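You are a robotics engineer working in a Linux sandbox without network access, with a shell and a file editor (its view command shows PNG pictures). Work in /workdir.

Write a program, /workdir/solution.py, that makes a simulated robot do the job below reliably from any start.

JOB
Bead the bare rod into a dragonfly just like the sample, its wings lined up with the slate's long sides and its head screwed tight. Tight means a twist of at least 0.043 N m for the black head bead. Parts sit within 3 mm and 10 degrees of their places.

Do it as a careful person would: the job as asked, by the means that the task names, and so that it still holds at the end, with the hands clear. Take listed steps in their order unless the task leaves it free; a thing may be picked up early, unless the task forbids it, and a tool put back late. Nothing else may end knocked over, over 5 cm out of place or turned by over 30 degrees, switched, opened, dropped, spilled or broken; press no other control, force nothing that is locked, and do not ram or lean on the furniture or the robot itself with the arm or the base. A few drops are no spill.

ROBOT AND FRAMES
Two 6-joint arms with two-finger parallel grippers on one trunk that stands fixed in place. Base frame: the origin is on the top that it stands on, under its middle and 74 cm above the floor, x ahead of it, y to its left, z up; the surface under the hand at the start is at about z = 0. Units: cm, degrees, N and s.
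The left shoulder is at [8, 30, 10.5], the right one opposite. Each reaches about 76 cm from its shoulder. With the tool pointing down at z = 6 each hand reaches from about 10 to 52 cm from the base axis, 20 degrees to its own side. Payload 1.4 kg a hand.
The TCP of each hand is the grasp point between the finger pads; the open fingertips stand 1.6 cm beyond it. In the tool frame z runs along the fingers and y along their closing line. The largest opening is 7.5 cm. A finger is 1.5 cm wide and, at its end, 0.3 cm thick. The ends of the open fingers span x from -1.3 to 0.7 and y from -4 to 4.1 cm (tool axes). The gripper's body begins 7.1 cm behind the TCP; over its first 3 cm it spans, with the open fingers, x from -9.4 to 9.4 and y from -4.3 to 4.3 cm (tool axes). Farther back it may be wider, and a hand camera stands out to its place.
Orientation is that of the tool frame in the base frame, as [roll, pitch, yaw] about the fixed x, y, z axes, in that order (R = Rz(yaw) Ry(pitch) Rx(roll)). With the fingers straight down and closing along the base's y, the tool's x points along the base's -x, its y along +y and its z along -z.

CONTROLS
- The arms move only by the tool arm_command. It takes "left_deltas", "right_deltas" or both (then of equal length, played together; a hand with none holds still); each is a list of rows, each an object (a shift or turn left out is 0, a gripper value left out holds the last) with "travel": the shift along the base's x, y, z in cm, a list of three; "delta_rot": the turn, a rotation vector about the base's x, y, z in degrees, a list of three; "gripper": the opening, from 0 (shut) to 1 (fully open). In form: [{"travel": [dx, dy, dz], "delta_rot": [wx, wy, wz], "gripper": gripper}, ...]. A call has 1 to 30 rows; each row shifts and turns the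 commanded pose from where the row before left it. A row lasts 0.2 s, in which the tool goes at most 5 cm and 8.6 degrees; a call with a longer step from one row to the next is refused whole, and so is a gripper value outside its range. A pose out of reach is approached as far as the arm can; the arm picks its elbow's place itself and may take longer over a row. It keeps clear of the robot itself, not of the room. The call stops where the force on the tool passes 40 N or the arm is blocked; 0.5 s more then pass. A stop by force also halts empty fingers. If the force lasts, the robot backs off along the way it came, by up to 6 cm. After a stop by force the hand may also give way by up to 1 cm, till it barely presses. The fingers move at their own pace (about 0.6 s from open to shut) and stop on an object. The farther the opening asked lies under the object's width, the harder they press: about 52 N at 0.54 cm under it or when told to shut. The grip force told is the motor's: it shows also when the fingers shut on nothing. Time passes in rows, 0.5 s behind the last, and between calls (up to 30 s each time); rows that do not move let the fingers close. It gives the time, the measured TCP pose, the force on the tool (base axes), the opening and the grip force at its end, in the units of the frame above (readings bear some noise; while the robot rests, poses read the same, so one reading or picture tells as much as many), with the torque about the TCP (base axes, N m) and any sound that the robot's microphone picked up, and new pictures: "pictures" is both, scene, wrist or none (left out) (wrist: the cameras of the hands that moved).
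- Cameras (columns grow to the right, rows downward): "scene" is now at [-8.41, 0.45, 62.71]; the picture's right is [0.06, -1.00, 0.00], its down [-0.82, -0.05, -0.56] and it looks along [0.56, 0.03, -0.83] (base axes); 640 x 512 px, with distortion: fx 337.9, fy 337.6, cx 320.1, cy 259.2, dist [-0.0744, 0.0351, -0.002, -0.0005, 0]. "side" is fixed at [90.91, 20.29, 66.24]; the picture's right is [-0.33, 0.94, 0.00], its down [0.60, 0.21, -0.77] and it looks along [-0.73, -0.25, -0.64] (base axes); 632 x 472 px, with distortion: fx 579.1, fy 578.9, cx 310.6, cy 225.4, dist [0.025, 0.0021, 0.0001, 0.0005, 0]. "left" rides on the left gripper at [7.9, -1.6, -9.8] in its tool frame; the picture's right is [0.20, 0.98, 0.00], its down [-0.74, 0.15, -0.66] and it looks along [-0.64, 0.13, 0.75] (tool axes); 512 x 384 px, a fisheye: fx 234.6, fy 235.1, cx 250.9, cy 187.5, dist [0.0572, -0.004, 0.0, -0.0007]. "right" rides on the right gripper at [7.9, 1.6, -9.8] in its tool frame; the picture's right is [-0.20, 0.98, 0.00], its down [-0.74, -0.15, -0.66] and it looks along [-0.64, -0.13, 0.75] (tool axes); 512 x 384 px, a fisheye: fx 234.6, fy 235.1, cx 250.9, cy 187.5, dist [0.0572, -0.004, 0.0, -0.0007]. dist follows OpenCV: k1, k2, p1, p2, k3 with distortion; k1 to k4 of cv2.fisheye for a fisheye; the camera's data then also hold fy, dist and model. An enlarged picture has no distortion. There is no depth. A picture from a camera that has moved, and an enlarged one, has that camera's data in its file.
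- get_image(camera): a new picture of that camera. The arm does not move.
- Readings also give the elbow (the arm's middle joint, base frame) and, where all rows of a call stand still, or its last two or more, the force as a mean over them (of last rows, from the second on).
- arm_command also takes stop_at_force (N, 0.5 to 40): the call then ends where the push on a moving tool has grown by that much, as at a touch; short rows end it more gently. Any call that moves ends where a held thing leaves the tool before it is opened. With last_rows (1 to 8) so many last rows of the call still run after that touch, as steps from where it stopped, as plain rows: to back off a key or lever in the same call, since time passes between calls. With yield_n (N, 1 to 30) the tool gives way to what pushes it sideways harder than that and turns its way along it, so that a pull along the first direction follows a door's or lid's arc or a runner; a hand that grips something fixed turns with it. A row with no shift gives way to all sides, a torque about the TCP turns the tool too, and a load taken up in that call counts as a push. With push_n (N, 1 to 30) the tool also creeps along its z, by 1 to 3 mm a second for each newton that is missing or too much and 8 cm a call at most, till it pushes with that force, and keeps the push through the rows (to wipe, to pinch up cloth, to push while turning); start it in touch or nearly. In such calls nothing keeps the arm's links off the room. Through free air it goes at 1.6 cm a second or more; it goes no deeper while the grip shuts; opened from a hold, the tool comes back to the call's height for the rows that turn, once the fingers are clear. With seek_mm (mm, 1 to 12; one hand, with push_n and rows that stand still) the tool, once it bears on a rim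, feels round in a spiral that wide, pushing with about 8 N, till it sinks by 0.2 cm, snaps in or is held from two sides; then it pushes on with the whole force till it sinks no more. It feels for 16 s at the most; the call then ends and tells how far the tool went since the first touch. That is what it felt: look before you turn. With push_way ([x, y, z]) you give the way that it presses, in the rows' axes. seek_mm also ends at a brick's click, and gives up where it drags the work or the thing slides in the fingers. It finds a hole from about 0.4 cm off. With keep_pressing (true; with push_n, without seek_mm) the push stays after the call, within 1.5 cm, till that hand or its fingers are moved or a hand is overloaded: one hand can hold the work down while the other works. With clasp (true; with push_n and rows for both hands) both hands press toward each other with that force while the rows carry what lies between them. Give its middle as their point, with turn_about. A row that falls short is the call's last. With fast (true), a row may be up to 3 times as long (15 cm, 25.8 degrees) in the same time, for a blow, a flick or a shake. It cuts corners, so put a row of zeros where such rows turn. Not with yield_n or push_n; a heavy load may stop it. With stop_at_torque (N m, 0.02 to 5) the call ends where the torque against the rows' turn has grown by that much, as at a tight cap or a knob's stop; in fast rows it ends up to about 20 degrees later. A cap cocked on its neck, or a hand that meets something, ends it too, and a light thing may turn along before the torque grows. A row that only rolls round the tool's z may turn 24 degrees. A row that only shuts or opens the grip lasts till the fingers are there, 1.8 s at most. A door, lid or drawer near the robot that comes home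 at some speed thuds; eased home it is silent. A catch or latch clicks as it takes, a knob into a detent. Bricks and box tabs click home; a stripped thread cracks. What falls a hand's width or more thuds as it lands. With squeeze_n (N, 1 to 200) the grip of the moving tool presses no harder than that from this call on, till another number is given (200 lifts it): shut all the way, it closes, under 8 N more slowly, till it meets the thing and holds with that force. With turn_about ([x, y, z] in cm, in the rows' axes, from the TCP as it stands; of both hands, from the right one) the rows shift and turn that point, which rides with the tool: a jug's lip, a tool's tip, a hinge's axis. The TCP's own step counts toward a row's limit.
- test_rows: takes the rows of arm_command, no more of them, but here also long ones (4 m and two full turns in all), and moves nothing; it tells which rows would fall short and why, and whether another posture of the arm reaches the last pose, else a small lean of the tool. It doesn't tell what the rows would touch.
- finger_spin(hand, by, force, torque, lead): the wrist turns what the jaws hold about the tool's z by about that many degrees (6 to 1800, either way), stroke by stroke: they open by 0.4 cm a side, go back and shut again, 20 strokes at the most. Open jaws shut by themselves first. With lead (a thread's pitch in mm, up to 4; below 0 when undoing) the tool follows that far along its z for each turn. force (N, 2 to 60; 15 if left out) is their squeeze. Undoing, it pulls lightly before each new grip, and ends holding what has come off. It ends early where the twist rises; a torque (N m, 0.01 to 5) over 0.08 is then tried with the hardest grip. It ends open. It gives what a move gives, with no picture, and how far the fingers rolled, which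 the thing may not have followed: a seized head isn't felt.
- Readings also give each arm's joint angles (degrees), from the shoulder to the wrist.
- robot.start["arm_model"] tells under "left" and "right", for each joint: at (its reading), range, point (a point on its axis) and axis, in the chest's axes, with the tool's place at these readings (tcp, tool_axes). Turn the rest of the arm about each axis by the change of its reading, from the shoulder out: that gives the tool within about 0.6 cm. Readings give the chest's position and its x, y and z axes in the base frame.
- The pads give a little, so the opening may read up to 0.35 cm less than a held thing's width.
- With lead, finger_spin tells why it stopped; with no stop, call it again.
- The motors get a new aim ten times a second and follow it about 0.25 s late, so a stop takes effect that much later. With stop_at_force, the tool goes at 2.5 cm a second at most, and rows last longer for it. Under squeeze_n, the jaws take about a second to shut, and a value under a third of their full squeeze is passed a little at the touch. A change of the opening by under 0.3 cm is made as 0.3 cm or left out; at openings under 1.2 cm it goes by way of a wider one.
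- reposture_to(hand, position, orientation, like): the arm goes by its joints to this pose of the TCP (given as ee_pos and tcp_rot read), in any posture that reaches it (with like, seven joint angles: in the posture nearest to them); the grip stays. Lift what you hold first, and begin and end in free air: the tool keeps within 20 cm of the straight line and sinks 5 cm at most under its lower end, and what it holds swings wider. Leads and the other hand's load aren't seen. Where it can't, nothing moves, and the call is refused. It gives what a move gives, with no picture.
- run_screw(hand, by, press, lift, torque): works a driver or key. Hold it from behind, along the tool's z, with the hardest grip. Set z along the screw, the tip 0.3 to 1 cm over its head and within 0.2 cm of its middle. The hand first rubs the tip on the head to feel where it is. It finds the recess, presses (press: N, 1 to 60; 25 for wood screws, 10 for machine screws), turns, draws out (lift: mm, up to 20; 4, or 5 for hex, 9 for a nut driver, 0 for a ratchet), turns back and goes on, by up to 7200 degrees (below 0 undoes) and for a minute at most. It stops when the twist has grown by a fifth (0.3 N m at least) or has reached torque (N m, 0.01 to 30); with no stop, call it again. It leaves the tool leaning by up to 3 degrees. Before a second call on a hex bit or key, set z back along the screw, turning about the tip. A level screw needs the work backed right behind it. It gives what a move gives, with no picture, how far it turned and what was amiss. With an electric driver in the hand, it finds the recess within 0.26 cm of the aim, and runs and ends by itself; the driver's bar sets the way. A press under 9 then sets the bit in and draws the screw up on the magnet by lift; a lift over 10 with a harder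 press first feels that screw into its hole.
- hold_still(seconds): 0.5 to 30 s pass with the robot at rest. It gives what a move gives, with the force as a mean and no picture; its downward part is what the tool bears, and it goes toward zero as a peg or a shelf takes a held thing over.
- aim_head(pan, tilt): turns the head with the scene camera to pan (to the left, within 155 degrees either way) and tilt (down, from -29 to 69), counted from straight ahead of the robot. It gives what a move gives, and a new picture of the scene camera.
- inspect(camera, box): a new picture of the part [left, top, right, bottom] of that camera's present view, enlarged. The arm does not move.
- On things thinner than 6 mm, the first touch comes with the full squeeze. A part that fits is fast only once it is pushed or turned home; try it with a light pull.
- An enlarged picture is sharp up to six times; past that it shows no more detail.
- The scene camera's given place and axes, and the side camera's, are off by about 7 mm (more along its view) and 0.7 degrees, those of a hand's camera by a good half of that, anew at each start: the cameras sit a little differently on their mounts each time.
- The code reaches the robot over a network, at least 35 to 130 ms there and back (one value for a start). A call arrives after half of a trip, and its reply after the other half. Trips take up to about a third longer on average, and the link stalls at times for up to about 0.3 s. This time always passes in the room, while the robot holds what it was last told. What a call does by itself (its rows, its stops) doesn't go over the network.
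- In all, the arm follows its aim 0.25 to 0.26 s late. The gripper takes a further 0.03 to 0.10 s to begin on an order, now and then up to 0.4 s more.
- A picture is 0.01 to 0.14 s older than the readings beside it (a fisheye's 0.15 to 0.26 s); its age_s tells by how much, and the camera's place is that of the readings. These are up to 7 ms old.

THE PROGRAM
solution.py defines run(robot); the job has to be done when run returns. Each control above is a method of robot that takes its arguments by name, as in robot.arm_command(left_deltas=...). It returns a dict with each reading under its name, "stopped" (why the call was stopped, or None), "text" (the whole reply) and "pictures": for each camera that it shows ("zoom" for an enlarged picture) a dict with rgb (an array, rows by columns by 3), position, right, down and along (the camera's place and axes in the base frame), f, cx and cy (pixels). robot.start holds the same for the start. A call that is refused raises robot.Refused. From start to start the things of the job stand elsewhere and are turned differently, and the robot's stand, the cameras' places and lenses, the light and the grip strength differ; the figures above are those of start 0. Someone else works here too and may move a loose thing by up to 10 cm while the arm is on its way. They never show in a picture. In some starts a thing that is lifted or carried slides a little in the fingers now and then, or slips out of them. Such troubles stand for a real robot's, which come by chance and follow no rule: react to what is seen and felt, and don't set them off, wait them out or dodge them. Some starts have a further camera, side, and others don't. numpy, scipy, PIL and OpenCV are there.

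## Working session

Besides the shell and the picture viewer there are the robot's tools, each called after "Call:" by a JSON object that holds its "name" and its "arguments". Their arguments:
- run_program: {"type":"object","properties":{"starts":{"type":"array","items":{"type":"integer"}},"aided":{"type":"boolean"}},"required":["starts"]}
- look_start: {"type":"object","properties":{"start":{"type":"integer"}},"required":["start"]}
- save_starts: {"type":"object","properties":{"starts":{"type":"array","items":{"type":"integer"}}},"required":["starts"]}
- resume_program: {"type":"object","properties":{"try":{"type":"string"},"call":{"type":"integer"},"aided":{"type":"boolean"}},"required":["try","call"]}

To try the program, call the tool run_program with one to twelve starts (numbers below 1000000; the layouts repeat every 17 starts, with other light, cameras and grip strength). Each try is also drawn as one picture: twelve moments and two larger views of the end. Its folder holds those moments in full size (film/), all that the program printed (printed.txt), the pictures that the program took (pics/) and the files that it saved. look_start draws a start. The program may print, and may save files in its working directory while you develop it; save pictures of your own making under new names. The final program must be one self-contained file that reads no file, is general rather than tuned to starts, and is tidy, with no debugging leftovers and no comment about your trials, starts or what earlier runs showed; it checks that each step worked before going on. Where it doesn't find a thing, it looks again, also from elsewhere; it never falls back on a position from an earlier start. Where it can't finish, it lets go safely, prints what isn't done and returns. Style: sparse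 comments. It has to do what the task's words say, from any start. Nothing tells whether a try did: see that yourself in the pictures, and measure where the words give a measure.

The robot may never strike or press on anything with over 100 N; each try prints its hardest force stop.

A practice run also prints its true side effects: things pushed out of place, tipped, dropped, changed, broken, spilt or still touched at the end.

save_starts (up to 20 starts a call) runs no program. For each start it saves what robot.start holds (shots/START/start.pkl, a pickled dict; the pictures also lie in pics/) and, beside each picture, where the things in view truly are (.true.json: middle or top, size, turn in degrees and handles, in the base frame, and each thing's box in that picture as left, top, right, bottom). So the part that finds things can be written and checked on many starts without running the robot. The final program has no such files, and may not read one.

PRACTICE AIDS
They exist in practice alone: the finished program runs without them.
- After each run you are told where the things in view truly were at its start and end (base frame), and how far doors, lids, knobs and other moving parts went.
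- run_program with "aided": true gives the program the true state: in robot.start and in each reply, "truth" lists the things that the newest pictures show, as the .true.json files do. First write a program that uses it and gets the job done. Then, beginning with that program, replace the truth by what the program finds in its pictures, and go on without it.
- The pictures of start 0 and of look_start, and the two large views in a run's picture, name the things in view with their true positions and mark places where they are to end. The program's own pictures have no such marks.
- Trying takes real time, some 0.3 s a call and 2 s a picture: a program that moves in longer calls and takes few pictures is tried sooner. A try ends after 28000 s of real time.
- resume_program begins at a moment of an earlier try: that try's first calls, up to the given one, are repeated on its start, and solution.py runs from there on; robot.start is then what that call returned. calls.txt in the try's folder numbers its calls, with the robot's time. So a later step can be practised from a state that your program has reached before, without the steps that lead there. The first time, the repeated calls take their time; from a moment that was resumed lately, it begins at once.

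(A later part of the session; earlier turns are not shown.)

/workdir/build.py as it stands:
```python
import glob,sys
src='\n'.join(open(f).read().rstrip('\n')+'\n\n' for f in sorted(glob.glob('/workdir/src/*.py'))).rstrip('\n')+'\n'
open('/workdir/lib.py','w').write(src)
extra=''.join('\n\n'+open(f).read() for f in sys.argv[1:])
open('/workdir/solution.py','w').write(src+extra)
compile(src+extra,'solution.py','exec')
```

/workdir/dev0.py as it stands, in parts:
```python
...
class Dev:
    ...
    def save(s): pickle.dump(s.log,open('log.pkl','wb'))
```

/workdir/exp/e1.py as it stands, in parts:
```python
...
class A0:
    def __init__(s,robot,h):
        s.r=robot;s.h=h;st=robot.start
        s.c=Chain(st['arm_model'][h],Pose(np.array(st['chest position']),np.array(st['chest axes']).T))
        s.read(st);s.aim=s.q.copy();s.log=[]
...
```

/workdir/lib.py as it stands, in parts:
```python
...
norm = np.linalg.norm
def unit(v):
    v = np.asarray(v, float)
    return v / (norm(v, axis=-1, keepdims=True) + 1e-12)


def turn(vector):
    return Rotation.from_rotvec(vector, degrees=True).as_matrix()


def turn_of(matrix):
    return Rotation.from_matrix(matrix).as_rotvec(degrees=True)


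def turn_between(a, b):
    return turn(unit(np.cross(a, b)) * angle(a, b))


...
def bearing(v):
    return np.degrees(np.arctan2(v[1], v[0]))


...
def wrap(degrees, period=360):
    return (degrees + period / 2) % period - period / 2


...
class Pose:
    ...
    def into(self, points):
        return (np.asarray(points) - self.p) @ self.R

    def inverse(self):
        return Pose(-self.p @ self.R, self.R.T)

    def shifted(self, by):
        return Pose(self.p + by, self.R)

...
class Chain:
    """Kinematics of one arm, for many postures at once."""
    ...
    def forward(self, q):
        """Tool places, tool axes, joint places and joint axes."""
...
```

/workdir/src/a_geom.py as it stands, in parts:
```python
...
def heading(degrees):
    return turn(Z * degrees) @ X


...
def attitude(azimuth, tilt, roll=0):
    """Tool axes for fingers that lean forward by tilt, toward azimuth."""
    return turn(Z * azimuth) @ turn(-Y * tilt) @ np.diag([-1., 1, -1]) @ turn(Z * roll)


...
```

View /workdir/v/p.png

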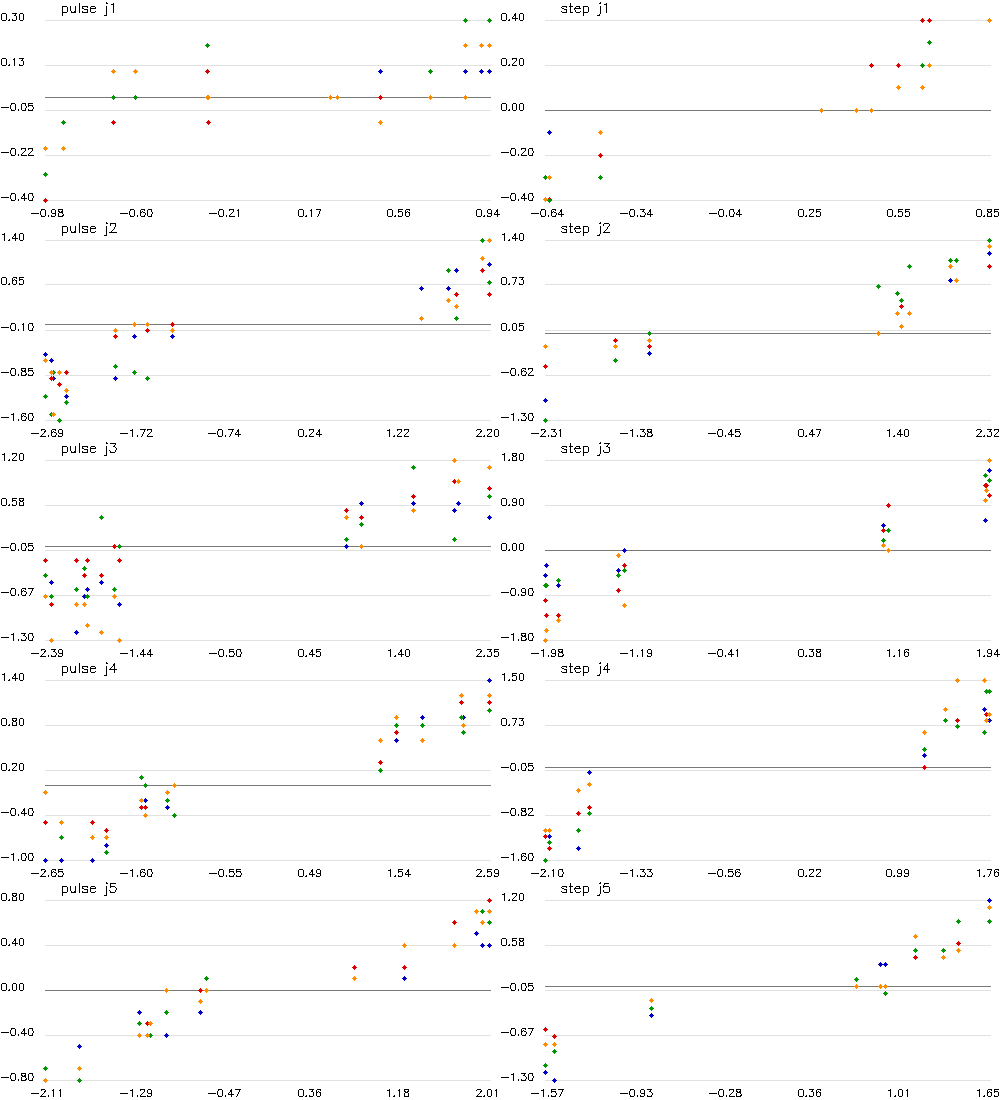

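```bash
cd /workdir && cat > src/b_vision.py <<'EOF'
# ---------------------------------------------------------------- seeing round things


@dataclass
class Shape:
    """A convex solid of revolution: (radius, height) pairs about its middle, and its colour."""
    name: str
    profile: list
    hue: float = None
    hue_spread: float = 16

    def __post_init__(self):
        radii, heights = np.array(self.profile).T
        self.radius, self.height = radii.max(), np.ptp(heights)
        ring = np.exp(2j * np.pi * np.arange(48) / 48) * radii[:, None]
        self.points = np.c_[ring.real.ravel(), ring.imag.ravel(), np.repeat(heights, 48)]


def barrel(name, diameter, height, hue, hue_spread=16):
    r, h = diameter / 2, height / 2
    half = [(r, 0), (r - 0.012, 0.45 * h), (r - 0.05, h - 0.13), (r - 0.09, h - 0.04), (r - 0.17, h)]
    return Shape(name, half + [(a, -b) for a, b in half[1:]], hue, hue_spread)


SHAPES = {s.name: s for s in (
    barrel('purple', 1.25, 1.6, 271), barrel('blue', 1.45, 1.4, 225), barrel('green', 1.45, 1.4, 121, 22),
    barrel('orange', 1.65, 1.4, 23, 9), barrel('gold', 1.75, 1.0, 44, 9), barrel('teal', 2.15, 1.6, 176, 20),
    barrel('red', 1.45, 1.4, 2, 9), barrel('yellow', 1.45, 1.4, 48, 9),
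    barrel('pink', 1.45, 1.2, 333, 15), barrel('white', 1.45, 1.2, None),
    Shape('head', [(0.72, -1), (0.95, -0.55), (1.03, -0.2), (1.05, 0), (1.03, 0.2), (0.95, 0.55), (0.72, 0.88),
                   (0.3, 1)]))}


def rod_shape(length):
    """The rod's free length, below its tip."""
    return Shape('rod', [(0.2, -length), (0.2, -0.18), (0.07, 0)], 43, 11)


def axes_along(axis):
    return turn_between(Z, axis + 1e-9 * X)


class View:
    """A picture with its camera: pose.R holds the right, down and forward axes."""

    def __init__(self, picture, pose=None):
        self.rgb = np.asarray(picture['rgb'], np.float32) / 255
        self.pose = pose or camera_pose(picture)
        self.f = np.array([picture['f'], picture.get('fy', picture['f'])])
        self.centre = np.array([picture['cx'], picture['cy']], float)
        self.model, self.dist = picture.get('model'), picture.get('dist')
        self.size = np.array(self.rgb.shape[1::-1])
        smooth = cv2.GaussianBlur(self.rgb, (0, 0), 0.9)
        self.hsv = cv2.cvtColor(smooth, cv2.COLOR_RGB2HSV)
        self.lab = cv2.cvtColor(smooth, cv2.COLOR_RGB2Lab) * np.float32([0.7, 1, 1])
        self.likenesses = {}

    def pixels(self, points):
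        local = self.pose.into(points)
        flat, k = local[..., :2] / np.maximum(local[..., 2:], 1e-3), self.dist
        r = norm(flat, axis=-1, keepdims=True) + 1e-9
        if self.model == 'fisheye':
            a = np.arctan(r)
            flat = flat / r * a * np.polyval([*k[::-1], 1], a * a)
        elif self.model:
            flat = flat * np.polyval([k[4], k[1], k[0], 1], np.minimum(r * r, 2))
        return flat * self.f + self.centre

    def on_level(self, pixels, z):
        """Where the rays through pixels of an enlarged picture reach the height z."""
        flat = (np.asarray(pixels) - self.centre) / self.f
        rays = flat @ self.pose.R.T[:2] + self.pose.R[:, 2]
        return self.pose.p + rays * (z - self.pose.p[2]) / rays[..., 2:]

    def scale_at(self, point):
        return self.f[0] / self.pose.into(point)[2]

    def likeness(self, shape):
        """How well each pixel fits the shape's colour, from 0 to 1."""
        if shape.name not in self.likenesses:
            hue, saturation, value = self.hsv.transpose(2, 0, 1)
            if shape.name == 'head':
                fit = np.clip(1.25 - value / 0.4, 0, 1) * np.clip(1.5 - saturation * value / 0.12, 0, 1)
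            elif shape.name == 'white':
                fit = np.clip(1.2 - saturation / 0.4, 0, 1) * np.clip(value / 0.2 - 1, 0, 1)
            else:
                fit = saturation * np.exp(-0.5 * (wrap(hue - shape.hue) / shape.hue_spread) ** 4)
                fit *= np.clip(saturation * value / 0.08 - 0.4, 0, 1)
            self.likenesses[shape.name] = fit.astype(np.float32)
        return self.likenesses[shape.name]


def camera_pose(picture):
    axes = np.array([picture[k] for k in ('right', 'down', 'along')]).T
    return Pose(np.array(picture['position'], float), turn(turn_of(axes)))


def sample(image, pixels):
    pixels = np.asarray(pixels, np.float32)
    return cv2.remap(image, pixels[..., 0], pixels[..., 1], cv2.INTER_LINEAR, borderMode=cv2.BORDER_REPLICATE)


def outline(view, shape, pose, hidden=None, count=72):
    """Points on the shape's silhouette, with their outward normals in the picture."""
    points = pose.out(shape.points)
    pixels = view.pixels(points)
    hull = cv2.convexHull(pixels.astype(np.float32), returnPoints=False)[:, 0]
    hull = np.r_[hull, hull[0]]
    sides = np.diff(pixels[hull], axis=0)
    lengths = norm(sides, axis=1)
    if shape.name == 'rod':
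        low = shape.points[hull, 2] < -0.3
        lengths = lengths * np.where(low[1:] & low[:-1], 0, np.where(low[1:] | low[:-1], 1, 1 + 1.5 * shape.height))
    ends = np.r_[0, np.cumsum(lengths + 1e-9)]
    where = np.interp((np.arange(count) + 0.5) / count * ends[-1], ends, np.arange(len(hull)))
    i, share = where.astype(int), where[:, None] % 1
    spots = points[hull[i]] * (1 - share) + points[hull[i + 1]] * share
    normals = unit(sides[i, ::-1] * [1, -1])
    seen = np.ones(count, bool) if hidden is None else ~hidden(spots - pose.p)
    return (spots[seen], normals[seen]) if seen.sum() > 12 else (spots, normals)


def strength(gradient):
    return gradient / (gradient + 1.5)


def search(view, shape, guess, reach, hidden=None, depths=(1,), count=2):
    """The best few places for the shape within reach of the guess, across the line of sight."""
    shrink = min(1, 22 / view.scale_at(guess.p) * (2 if shape.name == 'rod' else 1))
    lab, colour = (cv2.resize(a, None, fx=shrink, fy=shrink, interpolation=cv2.INTER_AREA)
                   for a in (view.lab, view.likeness(shape)))
    lab = cv2.GaussianBlur(lab, (0, 0), 0.7)
    gx, gy = cv2.Sobel(lab, -1, 1, 0) / 8, cv2.Sobel(lab, -1, 0, 1) / 8
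    slopes = [norm(gx * float(np.cos(a)) + gy * float(np.sin(a)), axis=2) for a in np.arange(8) * np.pi / 8]
    edges = [strength(np.maximum(slopes[k] - slopes[k - 4], 0)) for k in range(8)]
    half = int(reach * view.scale_at(guess.p) * shrink) + 2
    grid = np.dstack(np.meshgrid(*[np.arange(-half, half + 1, dtype=np.float32)] * 2))

    def window(image, pixel):
        shift = np.float32([[1, 0, pixel[0] - half], [0, 1, pixel[1] - half]])
        return cv2.warpAffine(image, shift, grid.shape[:2], flags=cv2.INTER_LINEAR | cv2.WARP_INVERSE_MAP)

    poses = [Pose(view.pose.p + (guess.p - view.pose.p) * depth, guess.R) for depth in depths]
    scores = []
    for pose in poses:
        spots, normals = outline(view, shape, pose, hidden, 48)
        pixels = (view.pixels(spots) + 0.5) * shrink - 0.5
        total = sum(window(edges[round(bearing(n) / 22.5) % 8], p) + window(colour, p - 2 * n)
                    - 0.7 * window(colour, p + 2 * n) for p, n in zip(pixels, normals))
        scores.append(total / len(spots) - 0.12 * (norm(grid, axis=2) / half) ** 2)
    scores, found = np.array(scores), []
    for _ in range(count):
        k, row, column = np.unravel_index(scores.argmax(), scores.shape)
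        offset = grid[row, column]
        found.append(poses[k].shifted(view.pose.R[:, :2] @ offset / shrink / view.scale_at(poses[k].p)))
        scores[:, norm(grid - offset, axis=2) < 5] = -9
    return found


def find_edges(view, shape, pixels, normals, span):
    """For each silhouette pixel: how far out the likeliest edge lies, and how clear it is."""
    steps = np.arange(-span - 3, span + 3.1, 0.5)
    line = pixels[:, None] + normals[:, None] * steps[:, None]
    side = normals[:, None, ::-1] * [1.5, -1.5]
    lab, colour = (sum(sample(a, line + k * side) for k in (-1, 0, 1)) / 3 for a in (view.lab, view.likeness(shape)))
    slope = norm(lab[:, 7:-5] - lab[:, 5:-7], axis=2)
    fall = colour[:, :-12] - colour[:, 12:]
    gate = np.clip(0.6 + 2 * fall, 0.1, 1) if shape.name == 'white' else np.clip(0.12 + 3 * fall, 0.02, 1)
    steps = steps[6:-6]
    best = (np.sqrt(slope) * gate * np.exp(-0.4 * (steps / span) ** 2)).argmax(1)
    rows = np.arange(len(best))
    return steps[best], strength(slope[rows, best]) * gate[rows, best] * (np.abs(steps[best]) < span)


def refine(view, shape, start, prior, depth_spread, lean_spread, hidden=None):
    """Fits the silhouette to the picture's edges. Gives the pose and the share of it that they confirm."""
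    sight = unit(prior.p - view.pose.p)
    pull = np.zeros((4, 6))
    pull[0, :3], pull[1:, 3:] = sight / depth_spread, np.eye(3) / np.radians(lean_spread)
    pose, rough = start, max(2.0, round(0.06 * view.scale_at(start.p)))
    for span in (1.5 * rough, rough, rough, 3, 2.5, 2.5):
        spots, normals = outline(view, shape, pose, hidden)
        pixels = view.pixels(spots)
        gaps, clarity = find_edges(view, shape, pixels, normals, span)
        by_shift = np.stack([np.sum((view.pixels(spots + 0.01 * e) - pixels) * normals, 1) for e in (X, Y, Z)], 1) * 100
        J = np.hstack([by_shift, np.cross(spots - pose.p, by_shift)])
        astray = pull @ np.r_[prior.p - pose.p, np.radians(turn_of(prior.R @ pose.R.T))]
        step = np.zeros(6)
        for width in (span, span / 2, span / 3):
            weight = 0.6 * np.sqrt(clarity) / (1 + ((gaps - J @ step) / width) ** 2)
            step = np.linalg.lstsq(np.vstack([J * weight[:, None], pull]), np.r_[gaps * weight, astray], rcond=None)[0]
        pose = Pose(pose.p + step[:3], turn(np.degrees(step[3:])) @ pose.R)
    return pose, np.mean(clarity * np.exp(-((gaps - J @ step) / 1.6) ** 2))


def tint(view, shape, pose, hidden=None):
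    """The mean colour likeness inside the silhouette."""
    spots, normals = outline(view, shape, pose, hidden)
    inward = normals[:, None] * np.array([[0.2], [0.4], [0.6]]) * min(shape.radius, 0.6) * view.scale_at(pose.p)
    return float(sample(view.likeness(shape), view.pixels(spots)[:, None] - inward).mean())


def locate(view, shape, guess, reach, depth_spread, lean_spread, hidden=None):
    """The shape's pose near the guess, and a score from 0 to 1."""
    span = depth_spread / norm(guess.p - view.pose.p)
    depths = 1 + 0.05 * np.arange(-round(span / 0.035), round(span / 0.035) + 1) if shape.name != 'rod' else (1,)
    fits = []
    for start in search(view, shape, guess, reach, hidden, depths):
        pose, score = refine(view, shape, start, guess, depth_spread, lean_spread, hidden)
        fits.append((pose, score * min(1, tint(view, shape, pose, hidden) / 0.4)))
    return max(fits, key=lambda fit: fit[1])
EOF
cat > src/c_arm.py <<'EOF'
# ---------------------------------------------------------------- one arm

FULL_OPENING = 7.5
CORNER = np.array([0.7, 0, 1.6])  # the fingertips' lowest edge when the tool leans forward
STICTION = np.array([[-0.35, -1.5, -0.9, -1.0, -0.7, -0.7], [0.35, 1.05, 0.85, 0.8, 0.7, 0.7]])
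NUDGE_SCATTER = np.array([0.15, 0.25, 0.3, 0.25, 0.15, 0.2])


class Arm:
    def __init__(self, robot, name):
        self.robot, self.name = robot, name
        start = robot.start
        chest = Pose(np.array(start['chest position']), np.array(start['chest axes']).T)
        self.chain = Chain(start['arm_model'][name], chest)
        self.lean = np.eye(3)  # true tool axes in the axes that the motors tell
        self.lean_spread = np.eye(3) * 4.0 ** 2
        self.read(start)
        self.aim = self.q.copy()
        self.lens = View(start['pictures'][name])
        self.mount = self.told.inverse() @ self.lens.pose
        self.stopped = None

    def read(self, reply):
        def value(key):
            return np.array(reply[f'{self.name}_{key}'])

        self.told = Pose(value('ee_pos'), Rotation.from_euler('xyz', value('tcp_rot'), degrees=True).as_matrix())
        self.q = value('joint angles')[Chain.USED]
        self.width = float(value('width'))
        self.force, self.torque = value('wrist_force'), value('wrist_torque')

    @property
    def tool(self):
        return Pose(self.told.p, self.told.R @ self.lean)

    def solve(self, poses, seed=None):
        return self.chain.solve([Pose(g.p, g.R @ self.lean.T) for g in poses], seed)

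    def learn_vertical(self, seen, spread, sight=None):
        """Corrects the tool's axes by a direction that is truly upright; with sight, only about that line."""
        axes = np.array([X, Y] if sight is None else [unit(sight * [1, 1, 0])])
        H = axes @ self.tool.R
        self.lean_spread += np.eye(3) * 0.3 ** 2
        gain = self.lean_spread @ H.T @ np.linalg.inv(H @ self.lean_spread @ H.T + np.eye(len(H)) * spread ** 2)
        self.lean = self.lean @ turn(gain @ axes @ turn_of(turn_between(seen, Z)))
        self.lean_spread -= gain @ H @ self.lean_spread

    def play(self, postures, opening=None, **options):
        """Commands the postures, one to a row."""
        postures = np.array(postures)
        for first in range(0, len(postures), 30):
            part = postures[first:first + 30]
            p, R, _, _ = self.chain.forward(np.vstack([self.aim, part]))
            turns = turn_of(R[1:] @ R[:-1].transpose(0, 2, 1))
            rows = [{'travel': a.tolist(), 'delta_rot': b.tolist()} for a, b in zip(np.diff(p, axis=0), turns)]
            if opening is not None:
                rows[0]['gripper'] = float(np.clip(opening / FULL_OPENING, 0, 1))
            reply = self.robot.arm_command(**{f'{self.name}_deltas': rows}, **options)
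            self.read(reply)
            self.stopped = reply['stopped'] or ('out of reach' in reply['text'] or None)
            self.aim = self.q.copy() if self.stopped else part[-1]
            if self.stopped:
                break

    def follow(self, path, speed=3.5, **options):
        """Goes through the postures at speed (cm a row), leading each joint by its friction."""
        path = np.vstack([self.q, path])
        fine = np.vstack([np.linspace(a, b, 12, endpoint=False) for a, b in zip(path, path[1:])] + [path[-1:]])
        p, R, _, _ = self.chain.forward(fine)
        turns = norm(turn_of(R[1:] @ R[:-1].transpose(0, 2, 1)), axis=1)
        clock = np.r_[0, np.cumsum(np.maximum(norm(np.diff(p, axis=0), axis=1) / speed, turns / 5) + 1e-6)]
        count = int(np.ceil(clock[-1])) + 2
        pace = np.minimum(1, np.minimum(np.arange(count) + 1, count - np.arange(count)) / 3)
        ticks = np.cumsum(pace) / pace.sum() * clock[-1]
        rows = np.stack([np.interp(ticks, clock, column) for column in fine.T], 1)
        way = np.clip(np.diff(np.vstack([self.q, rows]), axis=0) / pace[:, None] * pace.sum() / 0.4, -1, 1)
        led = rows + np.abs(way) * np.where(way < 0, *STICTION)
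        self.play(self.short_steps([*led, led[-1], led[-1], rows[-1]]), **options)

    def short_steps(self, postures):
        p, R, _, _ = self.chain.forward(np.vstack([self.aim, postures]))
        sizes = np.maximum(norm(np.diff(p, axis=0), axis=1) / 4.7,
                           norm(turn_of(R[1:] @ R[:-1].transpose(0, 2, 1)), axis=1) / 8.2)
        return np.vstack([np.linspace(a, b, int(size) + 2)[1:] for a, b, size in zip([self.aim, *postures], postures, sizes)])

    def glide(self, goal, speed=1.5, **options):
        """Goes in a straight line, as far as the arm reaches."""
        start = self.tool
        twist = turn_of(goal.R @ start.R.T)
        shares = np.linspace(0, 1, int(norm(goal.p - start.p) / 2 + norm(twist) / 8) + 2)[1:]
        path, _ = self.solve([Pose(start.p + s * (goal.p - start.p), turn(s * twist) @ start.R) for s in shares], self.q)
        self.follow(path, speed, **options)

    def nudge(self, change, boost=0, **options):
        goal = self.q + change
        led = goal + np.abs(np.sign(change)) * np.where(change < 0, *STICTION) * (1 + boost)
        self.play(self.short_steps([led, led, led, goal]), **options)

    def jacobian(self, point):
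        """Shift of the point and turn of the tool for one degree of each joint."""
        _, _, joints, axes = self.chain.forward(self.q)
        return np.hstack([np.radians(np.cross(axes[0], point - joints[0])), axes[0]]).T

    def settle(self, goal, across=0.1, height=0.15, lean=2.0, tries=8, point=CORNER):
        """Nudges few joints at a time, while friction holds the others, until the point is in its place."""
        weight = 1 / np.array([across, across, height, lean, lean, lean])
        boost = np.zeros(6)
        for attempt in range(tries + 1):
            tool = self.tool
            error = np.r_[goal.out(point) - tool.out(point), turn_of(goal.R @ tool.R.T)] * weight
            if max(norm(error[:2]), abs(error[2]), norm(error[3:])) < 1:
                return True
            if attempt == tries:
                return False
            J = self.jacobian(tool.out(point)) * weight[:, None]
            choices = []
            for code in range(1, 64):
                used = (code >> np.arange(6)) % 2 > 0
                change = np.zeros(6)
                change[used] = np.linalg.solve(J[:, used].T @ J[:, used] + 0.02 * np.eye(used.sum()), J[:, used].T @ error)
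                scatter = np.sum((J[:, used] * NUDGE_SCATTER[used]) ** 2)
                choices.append((np.sum((error - J @ change) ** 2) + 0.4 * scatter + 0.05 * used.sum(), code, change))
            change, before = min(choices)[2], self.q
            change = np.clip(self.q + change, self.chain.low - 2, self.chain.high + 1) - self.q
            self.nudge(change, boost)
            moved = (self.q - before) * np.sign(change)
            boost += 0.2 * (np.abs(change) > 0.02) * (moved < 0.4 * np.abs(change)) - 0.15 * (moved > np.abs(change) + 0.25)

    def grip(self, opening, squeeze=200):
        self.play([self.aim] * 2, opening, squeeze_n=squeeze)

    def look(self, point, zoom=6):
        self.lens.pose = self.tool @ self.mount
        return enlarge(self.robot, self.name, self.lens, point, np.array([512, 512]) / zoom)

    def calibrate(self):
        """Finds the camera's place on the hand from the two fingertips."""
        tips, found = [CORNER + side * self.width / 2 * Y for side in (-1, 1)], []
        for tip in tips:
            view = self.look(self.tool.out(tip))
            view.pose = self.mount
            found.append((view, find_fingertip(view, tip)))
        if any(pixel is None for _, pixel in found):
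            return False

        def moved(x):
            return Pose(self.mount.p + x[:3], turn(x[3:]) @ self.mount.R)

        def misfit(x):
            for view, _ in found:
                view.pose = moved(x)
            return np.concatenate([view.pixels(tip) - pixel for tip, (view, pixel) in zip(tips, found)] + [x / 0.4])

        x = least_squares(misfit, np.zeros(6)).x
        if norm(x[:3]) > 1.6 or norm(x[3:]) > 2:
            return False
        self.mount = moved(x)
        return True


def enlarge(robot, camera, lens, point, size):
    size = np.minimum(size, lens.size)
    middle = np.clip(lens.pixels(point), size / 2, lens.size - size / 2)
    box = np.r_[middle - size / 2, middle + size / 2].round().astype(int).tolist()
    return View(robot.inspect(camera=camera, box=box)['pictures']['zoom'], lens.pose)


def find_fingertip(view, tip):
    """The pixel where the pad's edge meets the end of the dark finger."""
    outward = np.sign(tip[1]) * Y
    value = view.hsv[..., 2]
    inside = view.pixels(tip - 2 * Z + 0.2 * outward)
    behind = sample(value, view.pixels(tip + 1.3 * Z + np.linspace(-1, 1, 9)[:, None] * Y)[None])
    _, labels = cv2.connectedComponents((value < 0.13 + 0.4 * np.median(behind)).astype(np.uint8))
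    rows, columns = np.nonzero(labels)
    if not len(rows):
        return None
    nearest = np.hypot(columns - inside[0], rows - inside[1]).argmin()
    finger = np.c_[columns, rows][labels[rows, columns] == labels[rows[nearest], columns[nearest]]]
    origin = view.pixels(tip)
    axes = np.array([view.pixels(tip + 0.1 * outward) - origin, view.pixels(tip + 0.1 * Z) - origin]) * 10
    across, along = ((finger - origin) @ np.linalg.inv(axes)).T
    end = np.sort(along)[-min(len(along), 8)]
    near = (along > end - 0.1) & (along < end - 0.04)
    if near.sum() < 20 or not 0.15 < np.ptp(across[near]) < 0.6:
        return None
    return origin + np.array([np.percentile(across[near], 2), end]) @ axes
EOF
cat > dbg.py <<'EOF'
import json,numpy as np,cv2
from PIL import Image
np.set_printoptions(precision=2,suppress=True,linewidth=170)
def load(f):
    d=json.load(open(f.replace('.png','.json')));d=d.get('camera',d) if isinstance(d.get('camera'),dict) else d;d['rgb']=np.array(Image.open(f).convert('RGB'));return d
def tile(ims,cols=4,size=400,out='/workdir/v/m.png'):
    rows=(len(ims)+cols-1)//cols;W=np.zeros((rows*size,cols*size,3),np.uint8)
    for i,im in enumerate(ims):
        s=size/max(im.shape[:2]);im=cv2.resize(im,(int(im.shape[1]*s),int(im.shape[0]*s)),interpolation=cv2.INTER_AREA if s<1 else cv2.INTER_CUBIC)
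        W[i//cols*size:i//cols*size+im.shape[0],i%cols*size:i%cols*size+im.shape[1]]=im
    Image.fromarray(W).save(out)
def draw(view,pts,text='',crop=None,flip=False,size=400):
    im=(view.rgb*255).astype(np.uint8);pts=[np.atleast_2d(p) for p in pts]
    if crop:
        c=np.vstack(pts);m=(c.max(0)+c.min(0))/2;half=max(np.ptp(c,axis=0).max()/2*crop,20)
    else: m=view.size/2;half=view.size.max()/2
    s=size/2/half*(-1 if flip else 1);M=np.float32([[s,0,size/2-s*m[0]],[0,s,size/2-s*m[1]]])
    im=cv2.warpAffine(im,M,(size,size),flags=cv2.INTER_CUBIC)
    for P,col in zip(pts,[(0,255,0),(255,0,0),(0,255,255),(255,0,255),(255,255,0)]*20):
        for p in P: cv2.circle(im,tuple(int(v) for v in np.clip(((p-m)*s+size/2)*16,-1e6,1e6)),16,col,-1,cv2.LINE_AA,4)
    for i,l in enumerate(text.split('\n')):
        cv2.putText(im,l,(2,12+14*i),0,.42,(0,0,0),3);cv2.putText(im,l,(2,12+14*i),0,.42,(255,255,255))
    return im
EOF
cat > exp/common.py <<'EOF'
import sys,os,pickle,time
sys.path.insert(0,'/workdir')
import dbg
from PIL import Image
os.makedirs('dbg',exist_ok=True)
_n=[0]
def save_dbg(im,tag):
    _n[0]+=1;Image.fromarray(im).save(f'dbg/{_n[0]:03d}_{tag}.jpg',quality=90)
_locate=locate
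def locate(view,shape,guess,reach,ds,ls,hidden=None):
    pose,score=_locate(view,shape,guess,reach,ds,ls,hidden)
    save_dbg(dbg.draw(view,[view.pixels(outline(view,shape,pose,hidden)[0]),view.pixels(guess.p)],f'{_n[0]+1} {shape.name} {score:.2f} d{norm(pose.p-view.pose.p):.2f}\n{pose.p} {pose.R[:,2]}',flip=view.pose.R[2,1]>0,size=512),shape.name)
    return pose,score
def truth(robot,name,cams=('scene',)):
    for c in cams:
        t=robot.get_image(camera=c)['truth'];t=t['things'] if isinstance(t,dict) else t
        t=[x for x in t if any(n in x['name'] for n in name.split(','))]
        if t: return t
    return []
def tr(robot,name,cam='scene'):
    print('   TRUE',' | '.join(f"{x['name'].split()[0]} {x['centre']} y{x['yaw']} t{x['tilt']}" for x in truth(robot,name,(cam,))))
EOF
python build.py; cat runs/006_start0/pics/024_zoom.json; cat > t1.py <<'EOF'
from lib import *
import dbg,pickle,time
ims=[]
for s in (7,11,15):
    out,pics,am=pickle.load(open(f'runs/008_start{s}/out.pkl','rb'))
    for h in('left','right'):
        for (pic,p,R,w),side in zip(pics[h],(-1,1)):
            v=View(pic);v.pose=Pose(p,R).inverse()@v.pose;tip=CORNER+side*w/2*Y
            px=find_fingertip(v,tip);print(s,h,w,None if px is None else px-v.pixels(tip))
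            ims.append(dbg.draw(v,[px if px is not None else v.pixels(tip),px+[[-40,-40],[40,40]]],f'{s} {h}',crop=1.1,size=260))
dbg.tile(ims,4,260)
EOF
python t1.py
```

```text
{"position": [41.91, -10.42, 6.52], "right": [-0.0444, 0.9897, 0.1359], "down": [0.104, -0.1306, 0.986], "along": [0.9936, 0.0579, -0.0972], "f": 1280.0, "cx": 300.2, "cy": 656.4, "age_s": 0.191}7 left 7.49 [-171.56 -253.38]
7 left 7.49 [-9.53 30.53]
7 right 7.49 [1.73 1.46]
7 right 7.49 [17.74 -8.3 ]
11 left 7.5 [-237.09 -255.1 ]
11 left 7.5 [-23.42  34.11]
11 right 7.5 [-31.46  26.93]
11 right 7.5 [-22.85  22.41]
15 left 7.49 [-151.61 -255.06]
15 left 7.49 [-36.75  27.68]
15 right 7.49 [50.06 28.77]
15 right 7.49 [38.09 33.05]
```

View /workdir/v/m.png

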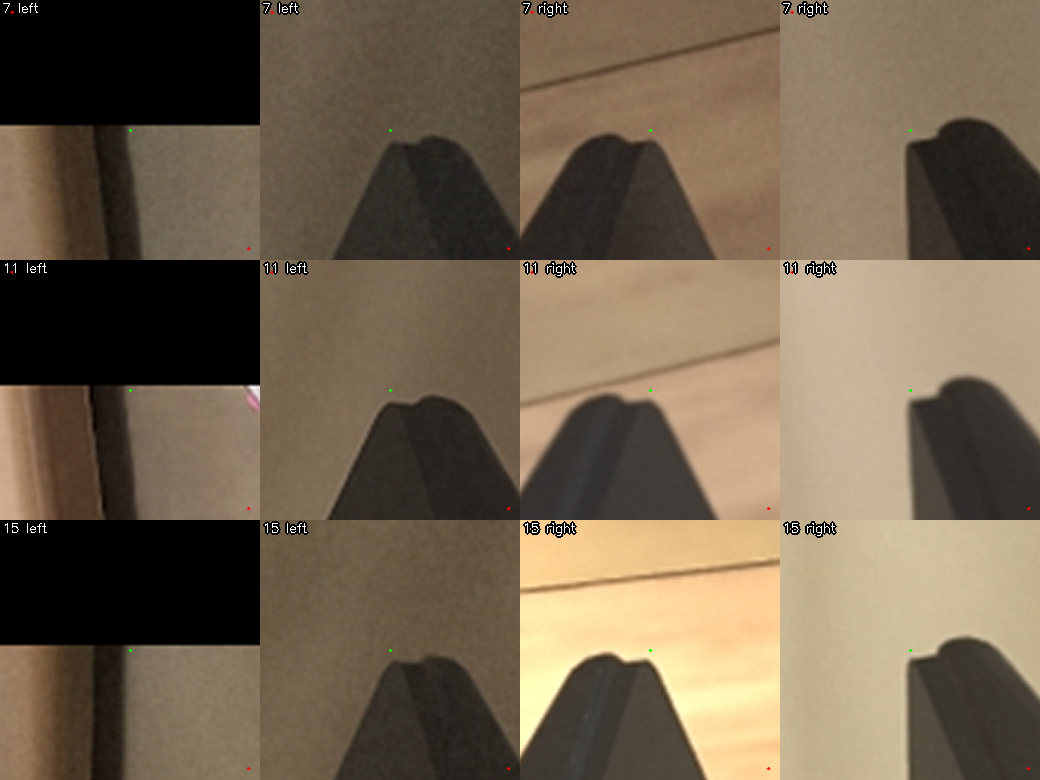

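```bash
cd /workdir && python - <<'EOF'
import re
s=open('src/c_arm.py').read()
i=s.index('def find_fingertip')
s=s[:i]+'''def find_fingertip(view, tip):
    """The pixel where the pad's edge meets the end of the dark finger."""
    side = np.sign(tip[1])
    corners = view.pixels(tip + FINGER_OUTLINE * [1, side, 1])
    value, origin = view.hsv[..., 2] * 70, view.pixels(tip)
    gx, gy = cv2.Sobel(value, -1, 1, 0) / 8, cv2.Sobel(value, -1, 0, 1) / 8
    grid = np.dstack(np.meshgrid(*[np.arange(-130, 131)] * 2))
    votes = []
    for a, b in zip(corners, corners[1:]):
        normal = side * unit(b - a)[::-1] * [1, -1]
        rise = strength(np.maximum(gx * normal[0] + gy * normal[1], 0)).astype(np.float32)
        votes += [sample(rise, grid + pixel) for pixel in np.linspace(a, b, int(norm(b - a) ** 0.6) + 2)[1:-1]]
    votes = np.mean(votes, 0)
    return origin + grid.reshape(-1, 2)[votes.argmax()] if votes.max() > 0.3 else None
'''
s=s.replace("STICTION =","FINGER_OUTLINE = np.array([[-1.1, 0, 0], [0, 0, 0], [0, 0.1, 0], [0, 0.17, 0.04], [0, 0.27, 0.02], [0, 0.33, -0.08],\n                           [0, 0.55, -1.5]])\nSTICTION =",1)
open('src/c_arm.py','w').write(s)
EOF
python build.py; cat > t1.py <<'EOF'
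from lib import *
import dbg,pickle,time
ims=[]
for s in (7,11,15):
    out,pics,am=pickle.load(open(f'runs/008_start{s}/out.pkl','rb'))
    for h in('left','right'):
        for (pic,p,R,w),side in zip(pics[h],(-1,1)):
            v=View(pic);v.pose=Pose(p,R).inverse()@v.pose;tip=CORNER+side*w/2*Y
            px=find_fingertip(v,tip);print(s,h,w,None if px is None else px-v.pixels(tip))
            c=v.pixels(tip+FINGER_OUTLINE*[1,side,1])+px-v.pixels(tip)
            ims.append(dbg.draw(v,[np.vstack([np.linspace(a,b,int(norm(a-b)/10)+2) for a,b in zip(c,c[1:])])],f'{s} {h}',crop=1.2,size=300))
dbg.tile(ims[:8],4,300)
EOF
python t1.py
```

```text
7 left 7.49 [24. 48.]
7 left 7.49 [-10.  33.]
7 right 7.49 [3. 2.]
7 right 7.49 [16. -6.]
11 left 7.5 [-59.  24.]
11 left 7.5 [-25.  36.]
11 right 7.5 [-30.  27.]
11 right 7.5 [-24.  25.]
15 left 7.49 [ 2. 40.]
15 left 7.49 [-37.  31.]
15 right 7.49 [50. 31.]
15 right 7.49 [36. 35.]
```

View /workdir/v/m.png

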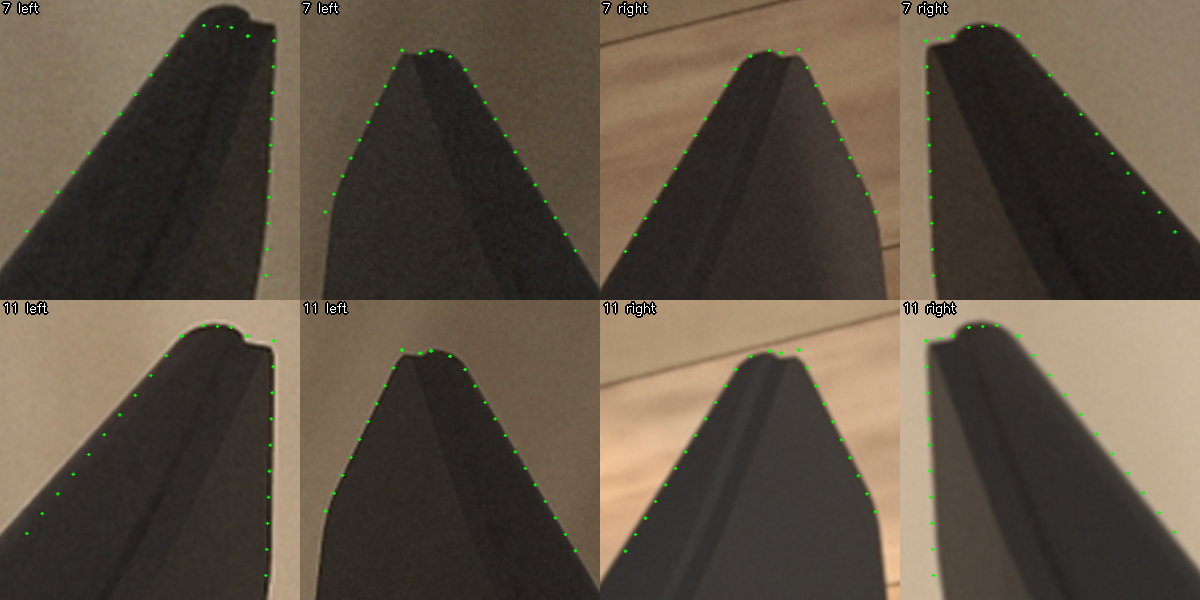

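```bash
cd /workdir && python - <<'EOF'
import re
s=open('src/c_arm.py').read()
s=re.sub(r"FINGER_OUTLINE = .*?\]\]\)","FINGER_OUTLINE = np.array([[-0.7, 0, 0], [0, 0, 0], [0, 0.11, 0], [0, 0.16, 0.06], [0, 0.24, 0.07], [0, 0.32, 0.02],\n                           [0, 0.37, -0.08], [0, 0.43, -0.45]])",s,flags=re.S)
open('src/c_arm.py','w').write(s)
EOF
python build.py; python t1.py; cp v/m.png v/m1.png
cat > t2.py <<'EOF'
from lib import *
import dbg,time
ims=[]
for f,n,px,d in(('006_start0/pics/024','gold',(200,175),19),('006_start0/pics/018','head',(240,280),15),('007_start0/pics/007','white',(215,340),16),('007_start0/pics/013','pink',(130,335),16)):
    v=View(dbg.load(f'runs/{f}_zoom.png'));ray=v.pose.R@np.r_[(np.array(px)-v.centre)/v.f,1]
    g=Pose(v.pose.p+ray*d+[.3,.4,.2],np.eye(3));t=time.time()
    p,sc=locate(v,SHAPES[n],g,2,1.5,5);print(n,sc,v.pose.into(p.p),p.R[:,2],time.time()-t)
    ims.append(dbg.draw(v,[v.pixels(outline(v,SHAPES[n],p)[0])],n,crop=1.5,size=300,flip=True))
m=np.array(dbg.Image.open('v/m1.png'));dbg.Image.fromarray(np.vstack([m,np.hstack(ims)])).save('v/m.png')
EOF
python t2.py
```

```text
7 left 7.49 [25. 42.]
7 left 7.49 [-11.  34.]
7 right 7.49 [5. 4.]
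7 right 7.49 [15. -3.]
11 left 7.5 [-58.  26.]
11 left 7.5 [-26.  37.]
11 right 7.5 [-29.  29.]
11 right 7.5 [-25.  27.]
15 left 7.49 [ 1. 40.]
15 left 7.49 [-38.  32.]
15 right 7.49 [51. 32.]
15 right 7.49 [35. 38.]
gold 0.5898767080029071 [-1.28 -5.89 15.74] [0.04 0.03 1.  ] 0.16747069358825684
head 0.36032708226396476 [ 0.03 -1.99 16.08] [-0.04 -0.04  1.  ] 0.10909461975097656
white 0.5572992688631656 [-0.17 -0.54 17.79] [ 0.03 -0.02  1.  ] 0.11061978340148926
pink 0.5240889742287291 [-0.36 -4.34 15.83] [ 0.05 -0.01  1.  ] 0.1700289249420166
```

View /workdir/v/m.png

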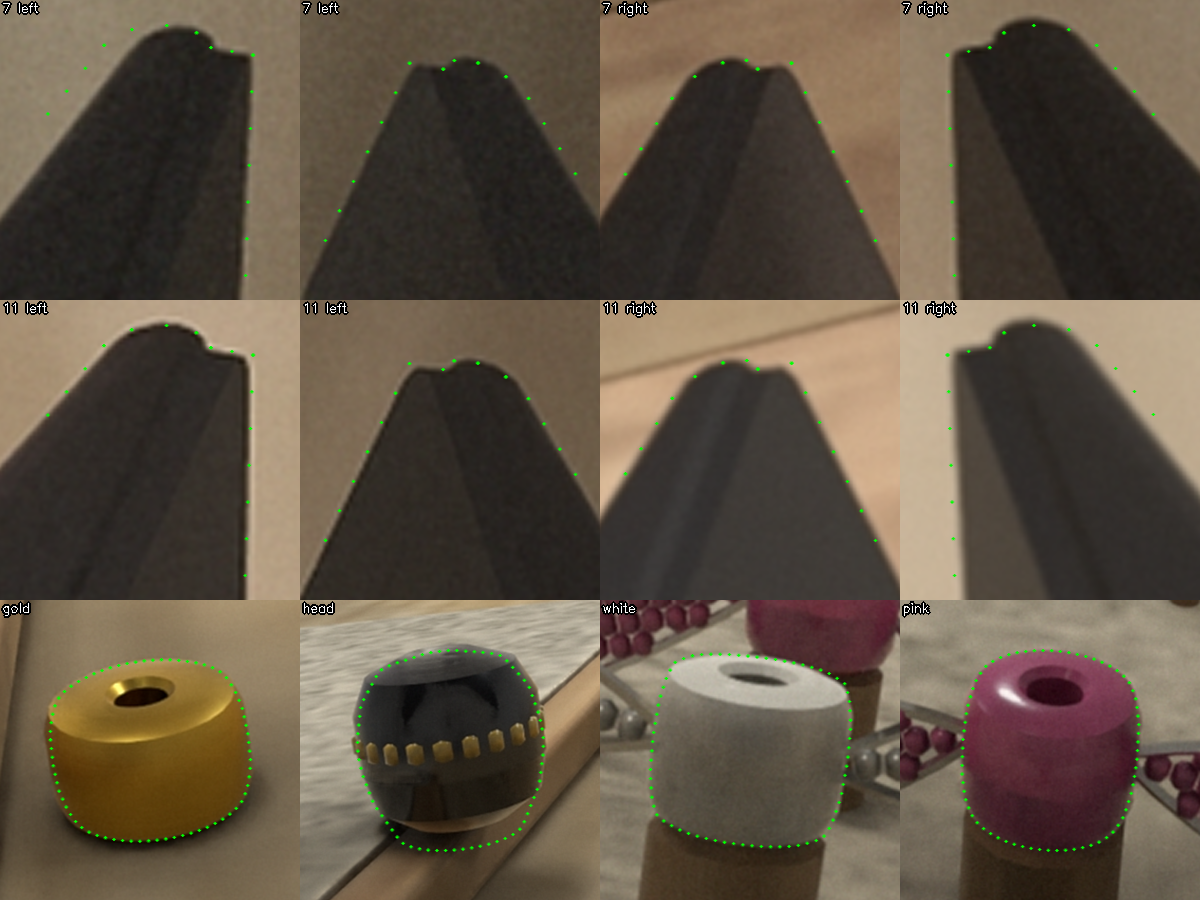

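```bash
cd /workdir && python - <<'EOF'
import re
s=open('src/c_arm.py').read()
s=re.sub(r"FINGER_OUTLINE = .*?\]\]\)","FINGER_OUTLINE = np.array([[-0.7, 0, 0], [0, 0, 0], [0, 0.11, 0], [0, 0.16, 0.06], [0, 0.24, 0.07], [0, 0.31, 0.02],\n                           [0, 0.36, -0.12]])",s,flags=re.S)
s=s.replace('''    def calibrate(self):''','''    def cover(self, middle, camera):
        """Tells which points, given from the middle of a thing in the jaws, the fingers hide from the camera."""
        tool, half = self.tool, self.width / 2
        eye = tool.into(camera)

        def hidden(offsets):
            points = middle + offsets @ tool.R
            covered = np.zeros(len(points), bool)
            for y in (-half - 0.4, -half, half, half + 0.4):
                share = (y - points[:, 1]) / (eye[1] - points[:, 1] + 1e-9)
                x, _, z = (points + share[:, None] * (eye - points) - CORNER).T
                covered |= (share > 0) & (x < 0.1) & (z < 0.1) & (x > 1.1 * z - 1.3)
            return covered

        return hidden

    def calibrate(self):''')
open('src/c_arm.py','w').write(s)
EOF
cat > exp/proto.py <<'EOF'
def at(point,R,tp=CORNER): return Pose(np.array(point,float)-R@tp,R)
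def go(a,pose,**k):
    q,ok=a.solve([pose]);a.follow(q,**k)
    if not ok[0] or a.stopped: print('go',ok,a.stopped)
def pick(a,shape,c,az,tilt,squeeze=12,clear=0.25):
    R=attitude(az,tilt);f=heading(az);thing=Pose(np.array(c,float),np.eye(3))
    corner=lambda:thing.p+Z*(clear-shape.height/2)-0.2*f
    go(a,at(corner()+Z*14-2*f,R),opening=2*shape.radius+2.2)
    a.glide(at(corner()+Z*3.5-1.5*f,R))
    for zoom,reach in((3,3),(6,.5)):
        v=a.look(thing.p,zoom);thing,sc=locate(v,shape,Pose(thing.p,np.eye(3)),reach,1.2,5)
    print('seen',thing.p,thing.R[:,2],sc)
    local=a.tool.inverse()@thing;a.learn_vertical(thing.R[:,2],1.5);thing=a.tool@local
    print('corrected',thing.p,turn_of(a.lean))
    for dz in(0.6,0):
        g=at(corner()+Z*dz,R)
        if dz:a.glide(g);print('glide err',a.tool.out(CORNER)-g.out(CORNER))
        t=a.settle(g,.15,.12);print('settle',t,a.tool.out(CORNER)-g.out(CORNER),a.force)
        v=a.look(thing.p);thing,sc=locate(v,shape,Pose(thing.p,np.eye(3)),1,.6,4,a.cover(a.tool.into(thing.p),v.pose.p));print('seen',thing.p,thing.R[:,2],sc)
    a.grip(0,squeeze);print('width',a.width)
    held=a.tool.inverse()@thing;held.p[1]=0
    a.glide(a.tool.shifted(Z*5));print('width',a.width)
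    g=a.tool@held;v=a.look(g.p);thing,sc=locate(v,shape,g,.6,.4,4,a.cover(held.p,v.pose.p))
    print('held',held.p,held.R[:,2],a.tool.into(thing.p),(a.tool.inverse()@thing).R[:,2],sc)
    return held
def measure(a,b,shape,held,tips,reach,length=3):
    rows=[];rhs=[];rod=rod_shape(length)
    for c in(a,b):
        if reach>2:
            v=c.look(tips[c.name],3);r,s1=locate(v,rod,Pose(tips[c.name],np.eye(3)),reach,1,4);tips[c.name]=r.p
        g=(a.tool@held).shifted(tips[c.name]-tips[a.name])
        v=c.look((tips[c.name]+g.p)/2,5);r,s1=locate(v,rod,Pose(tips[c.name],np.eye(3)),1,1,4)
        t,s2=locate(v,shape,g,1.5,.7,4,a.cover(held.p,v.pose.p))
        mouth=t.out([0,0,-shape.height/2]);d=unit(r.p-v.pose.p);rng=norm(mouth-v.pose.p)
        off=(unit(mouth-v.pose.p)-d)*rng
        P=np.eye(3)-np.outer(d,d);rows.append(P);rhs.append(P@off)
        print(f'  {c.name} rod {s1:.2f} {norm(r.p-v.pose.p):.2f} {r.R[:,2]} bead {s2:.2f} {rng:.2f} {t.R[:,2]} off {off}')
        if c is a:own=mouth
        else: tips[c.name]=r.p
    off=np.linalg.lstsq(np.vstack(rows),np.concatenate(rhs),rcond=None)[0]
    tips[a.name]=(a.tool@held).out([0,0,-shape.height/2])-off
    print(' offset',off);return off
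EOF
cat > exp/e2.py <<'EOF'
def run(robot):
    L,R=Arm(robot,'left'),Arm(robot,'right')
    for a in(L,R):
        m=a.mount;print(a.calibrate(),a.mount.p-m.p,turn_of(a.mount.R@m.R.T))
    go(L,at([45,33,25],attitude(-10,50)))
    go(L,at([53,25,20],attitude(-45,50)))
    for z,zs in((18.5,(18,15.5)),(12.5,(13,10.5)),(7,(7.5,4.5))):
        L.glide(at([53,24,z],attitude(-45,50)))
        for k in zs:L.look(np.array([54,15.5,k]))
    L.glide(at([50,28,25],attitude(-30,50)))
    tip=np.array([37.5,5.5,18])
    go(R,at(tip-15*heading(60)+Z*2,attitude(60,45)),opening=7.5)
    sh=SHAPES['purple'];held=pick(L,sh,[34.8,16.5,1.8],-25,35);tr(robot,'purple','left')
    A=attitude(-38,35);mouth=held.out([0,0,-sh.height/2])
    L.glide(L.tool.shifted(Z*16),3);go(L,at(tip+Z*2,A,mouth))
    tips={'left':tip.copy(),'right':tip.copy()}
    measure(L,R,sh,held,tips,3);tr(robot,'purple,stand','left')
    for k in range(3):
        g=at(tips['left']+Z*.45,A,mouth);print('settle',L.settle(g,.06,.15,point=mouth),L.tool.out(mouth)-g.out(mouth))
        off=measure(L,R,sh,held,tips,1);tr(robot,'purple,stand','left')
        if norm(off[:2])<.1:break
    J=L.jacobian(L.tool.out(mouth));print(J[:3])
    d=np.zeros(6);d[1]=-(off[2]+.7)/J[2,1];L.nudge(d);print('down',L.tool.out(mouth)-tips['left'],L.force)
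    measure(L,R,sh,held,tips,1);tr(robot,'purple,stand','left')
    for k in range(4):
        L.nudge(np.eye(6)[0]*.4);print('side',L.q,L.force);tr(robot,'purple,stand','left')
    L.nudge(np.eye(6)[0]*-1.7);tr(robot,'purple,stand','left')
    r=robot.arm_command(left_deltas=[{'gripper':.5}]);print(r['text'][-300:]);tr(robot,'purple,stand','left')
    L.glide(L.tool.shifted(Z*4))
EOF
python build.py exp/common.py exp/proto.py exp/e2.py
```

```text
(no output)
```

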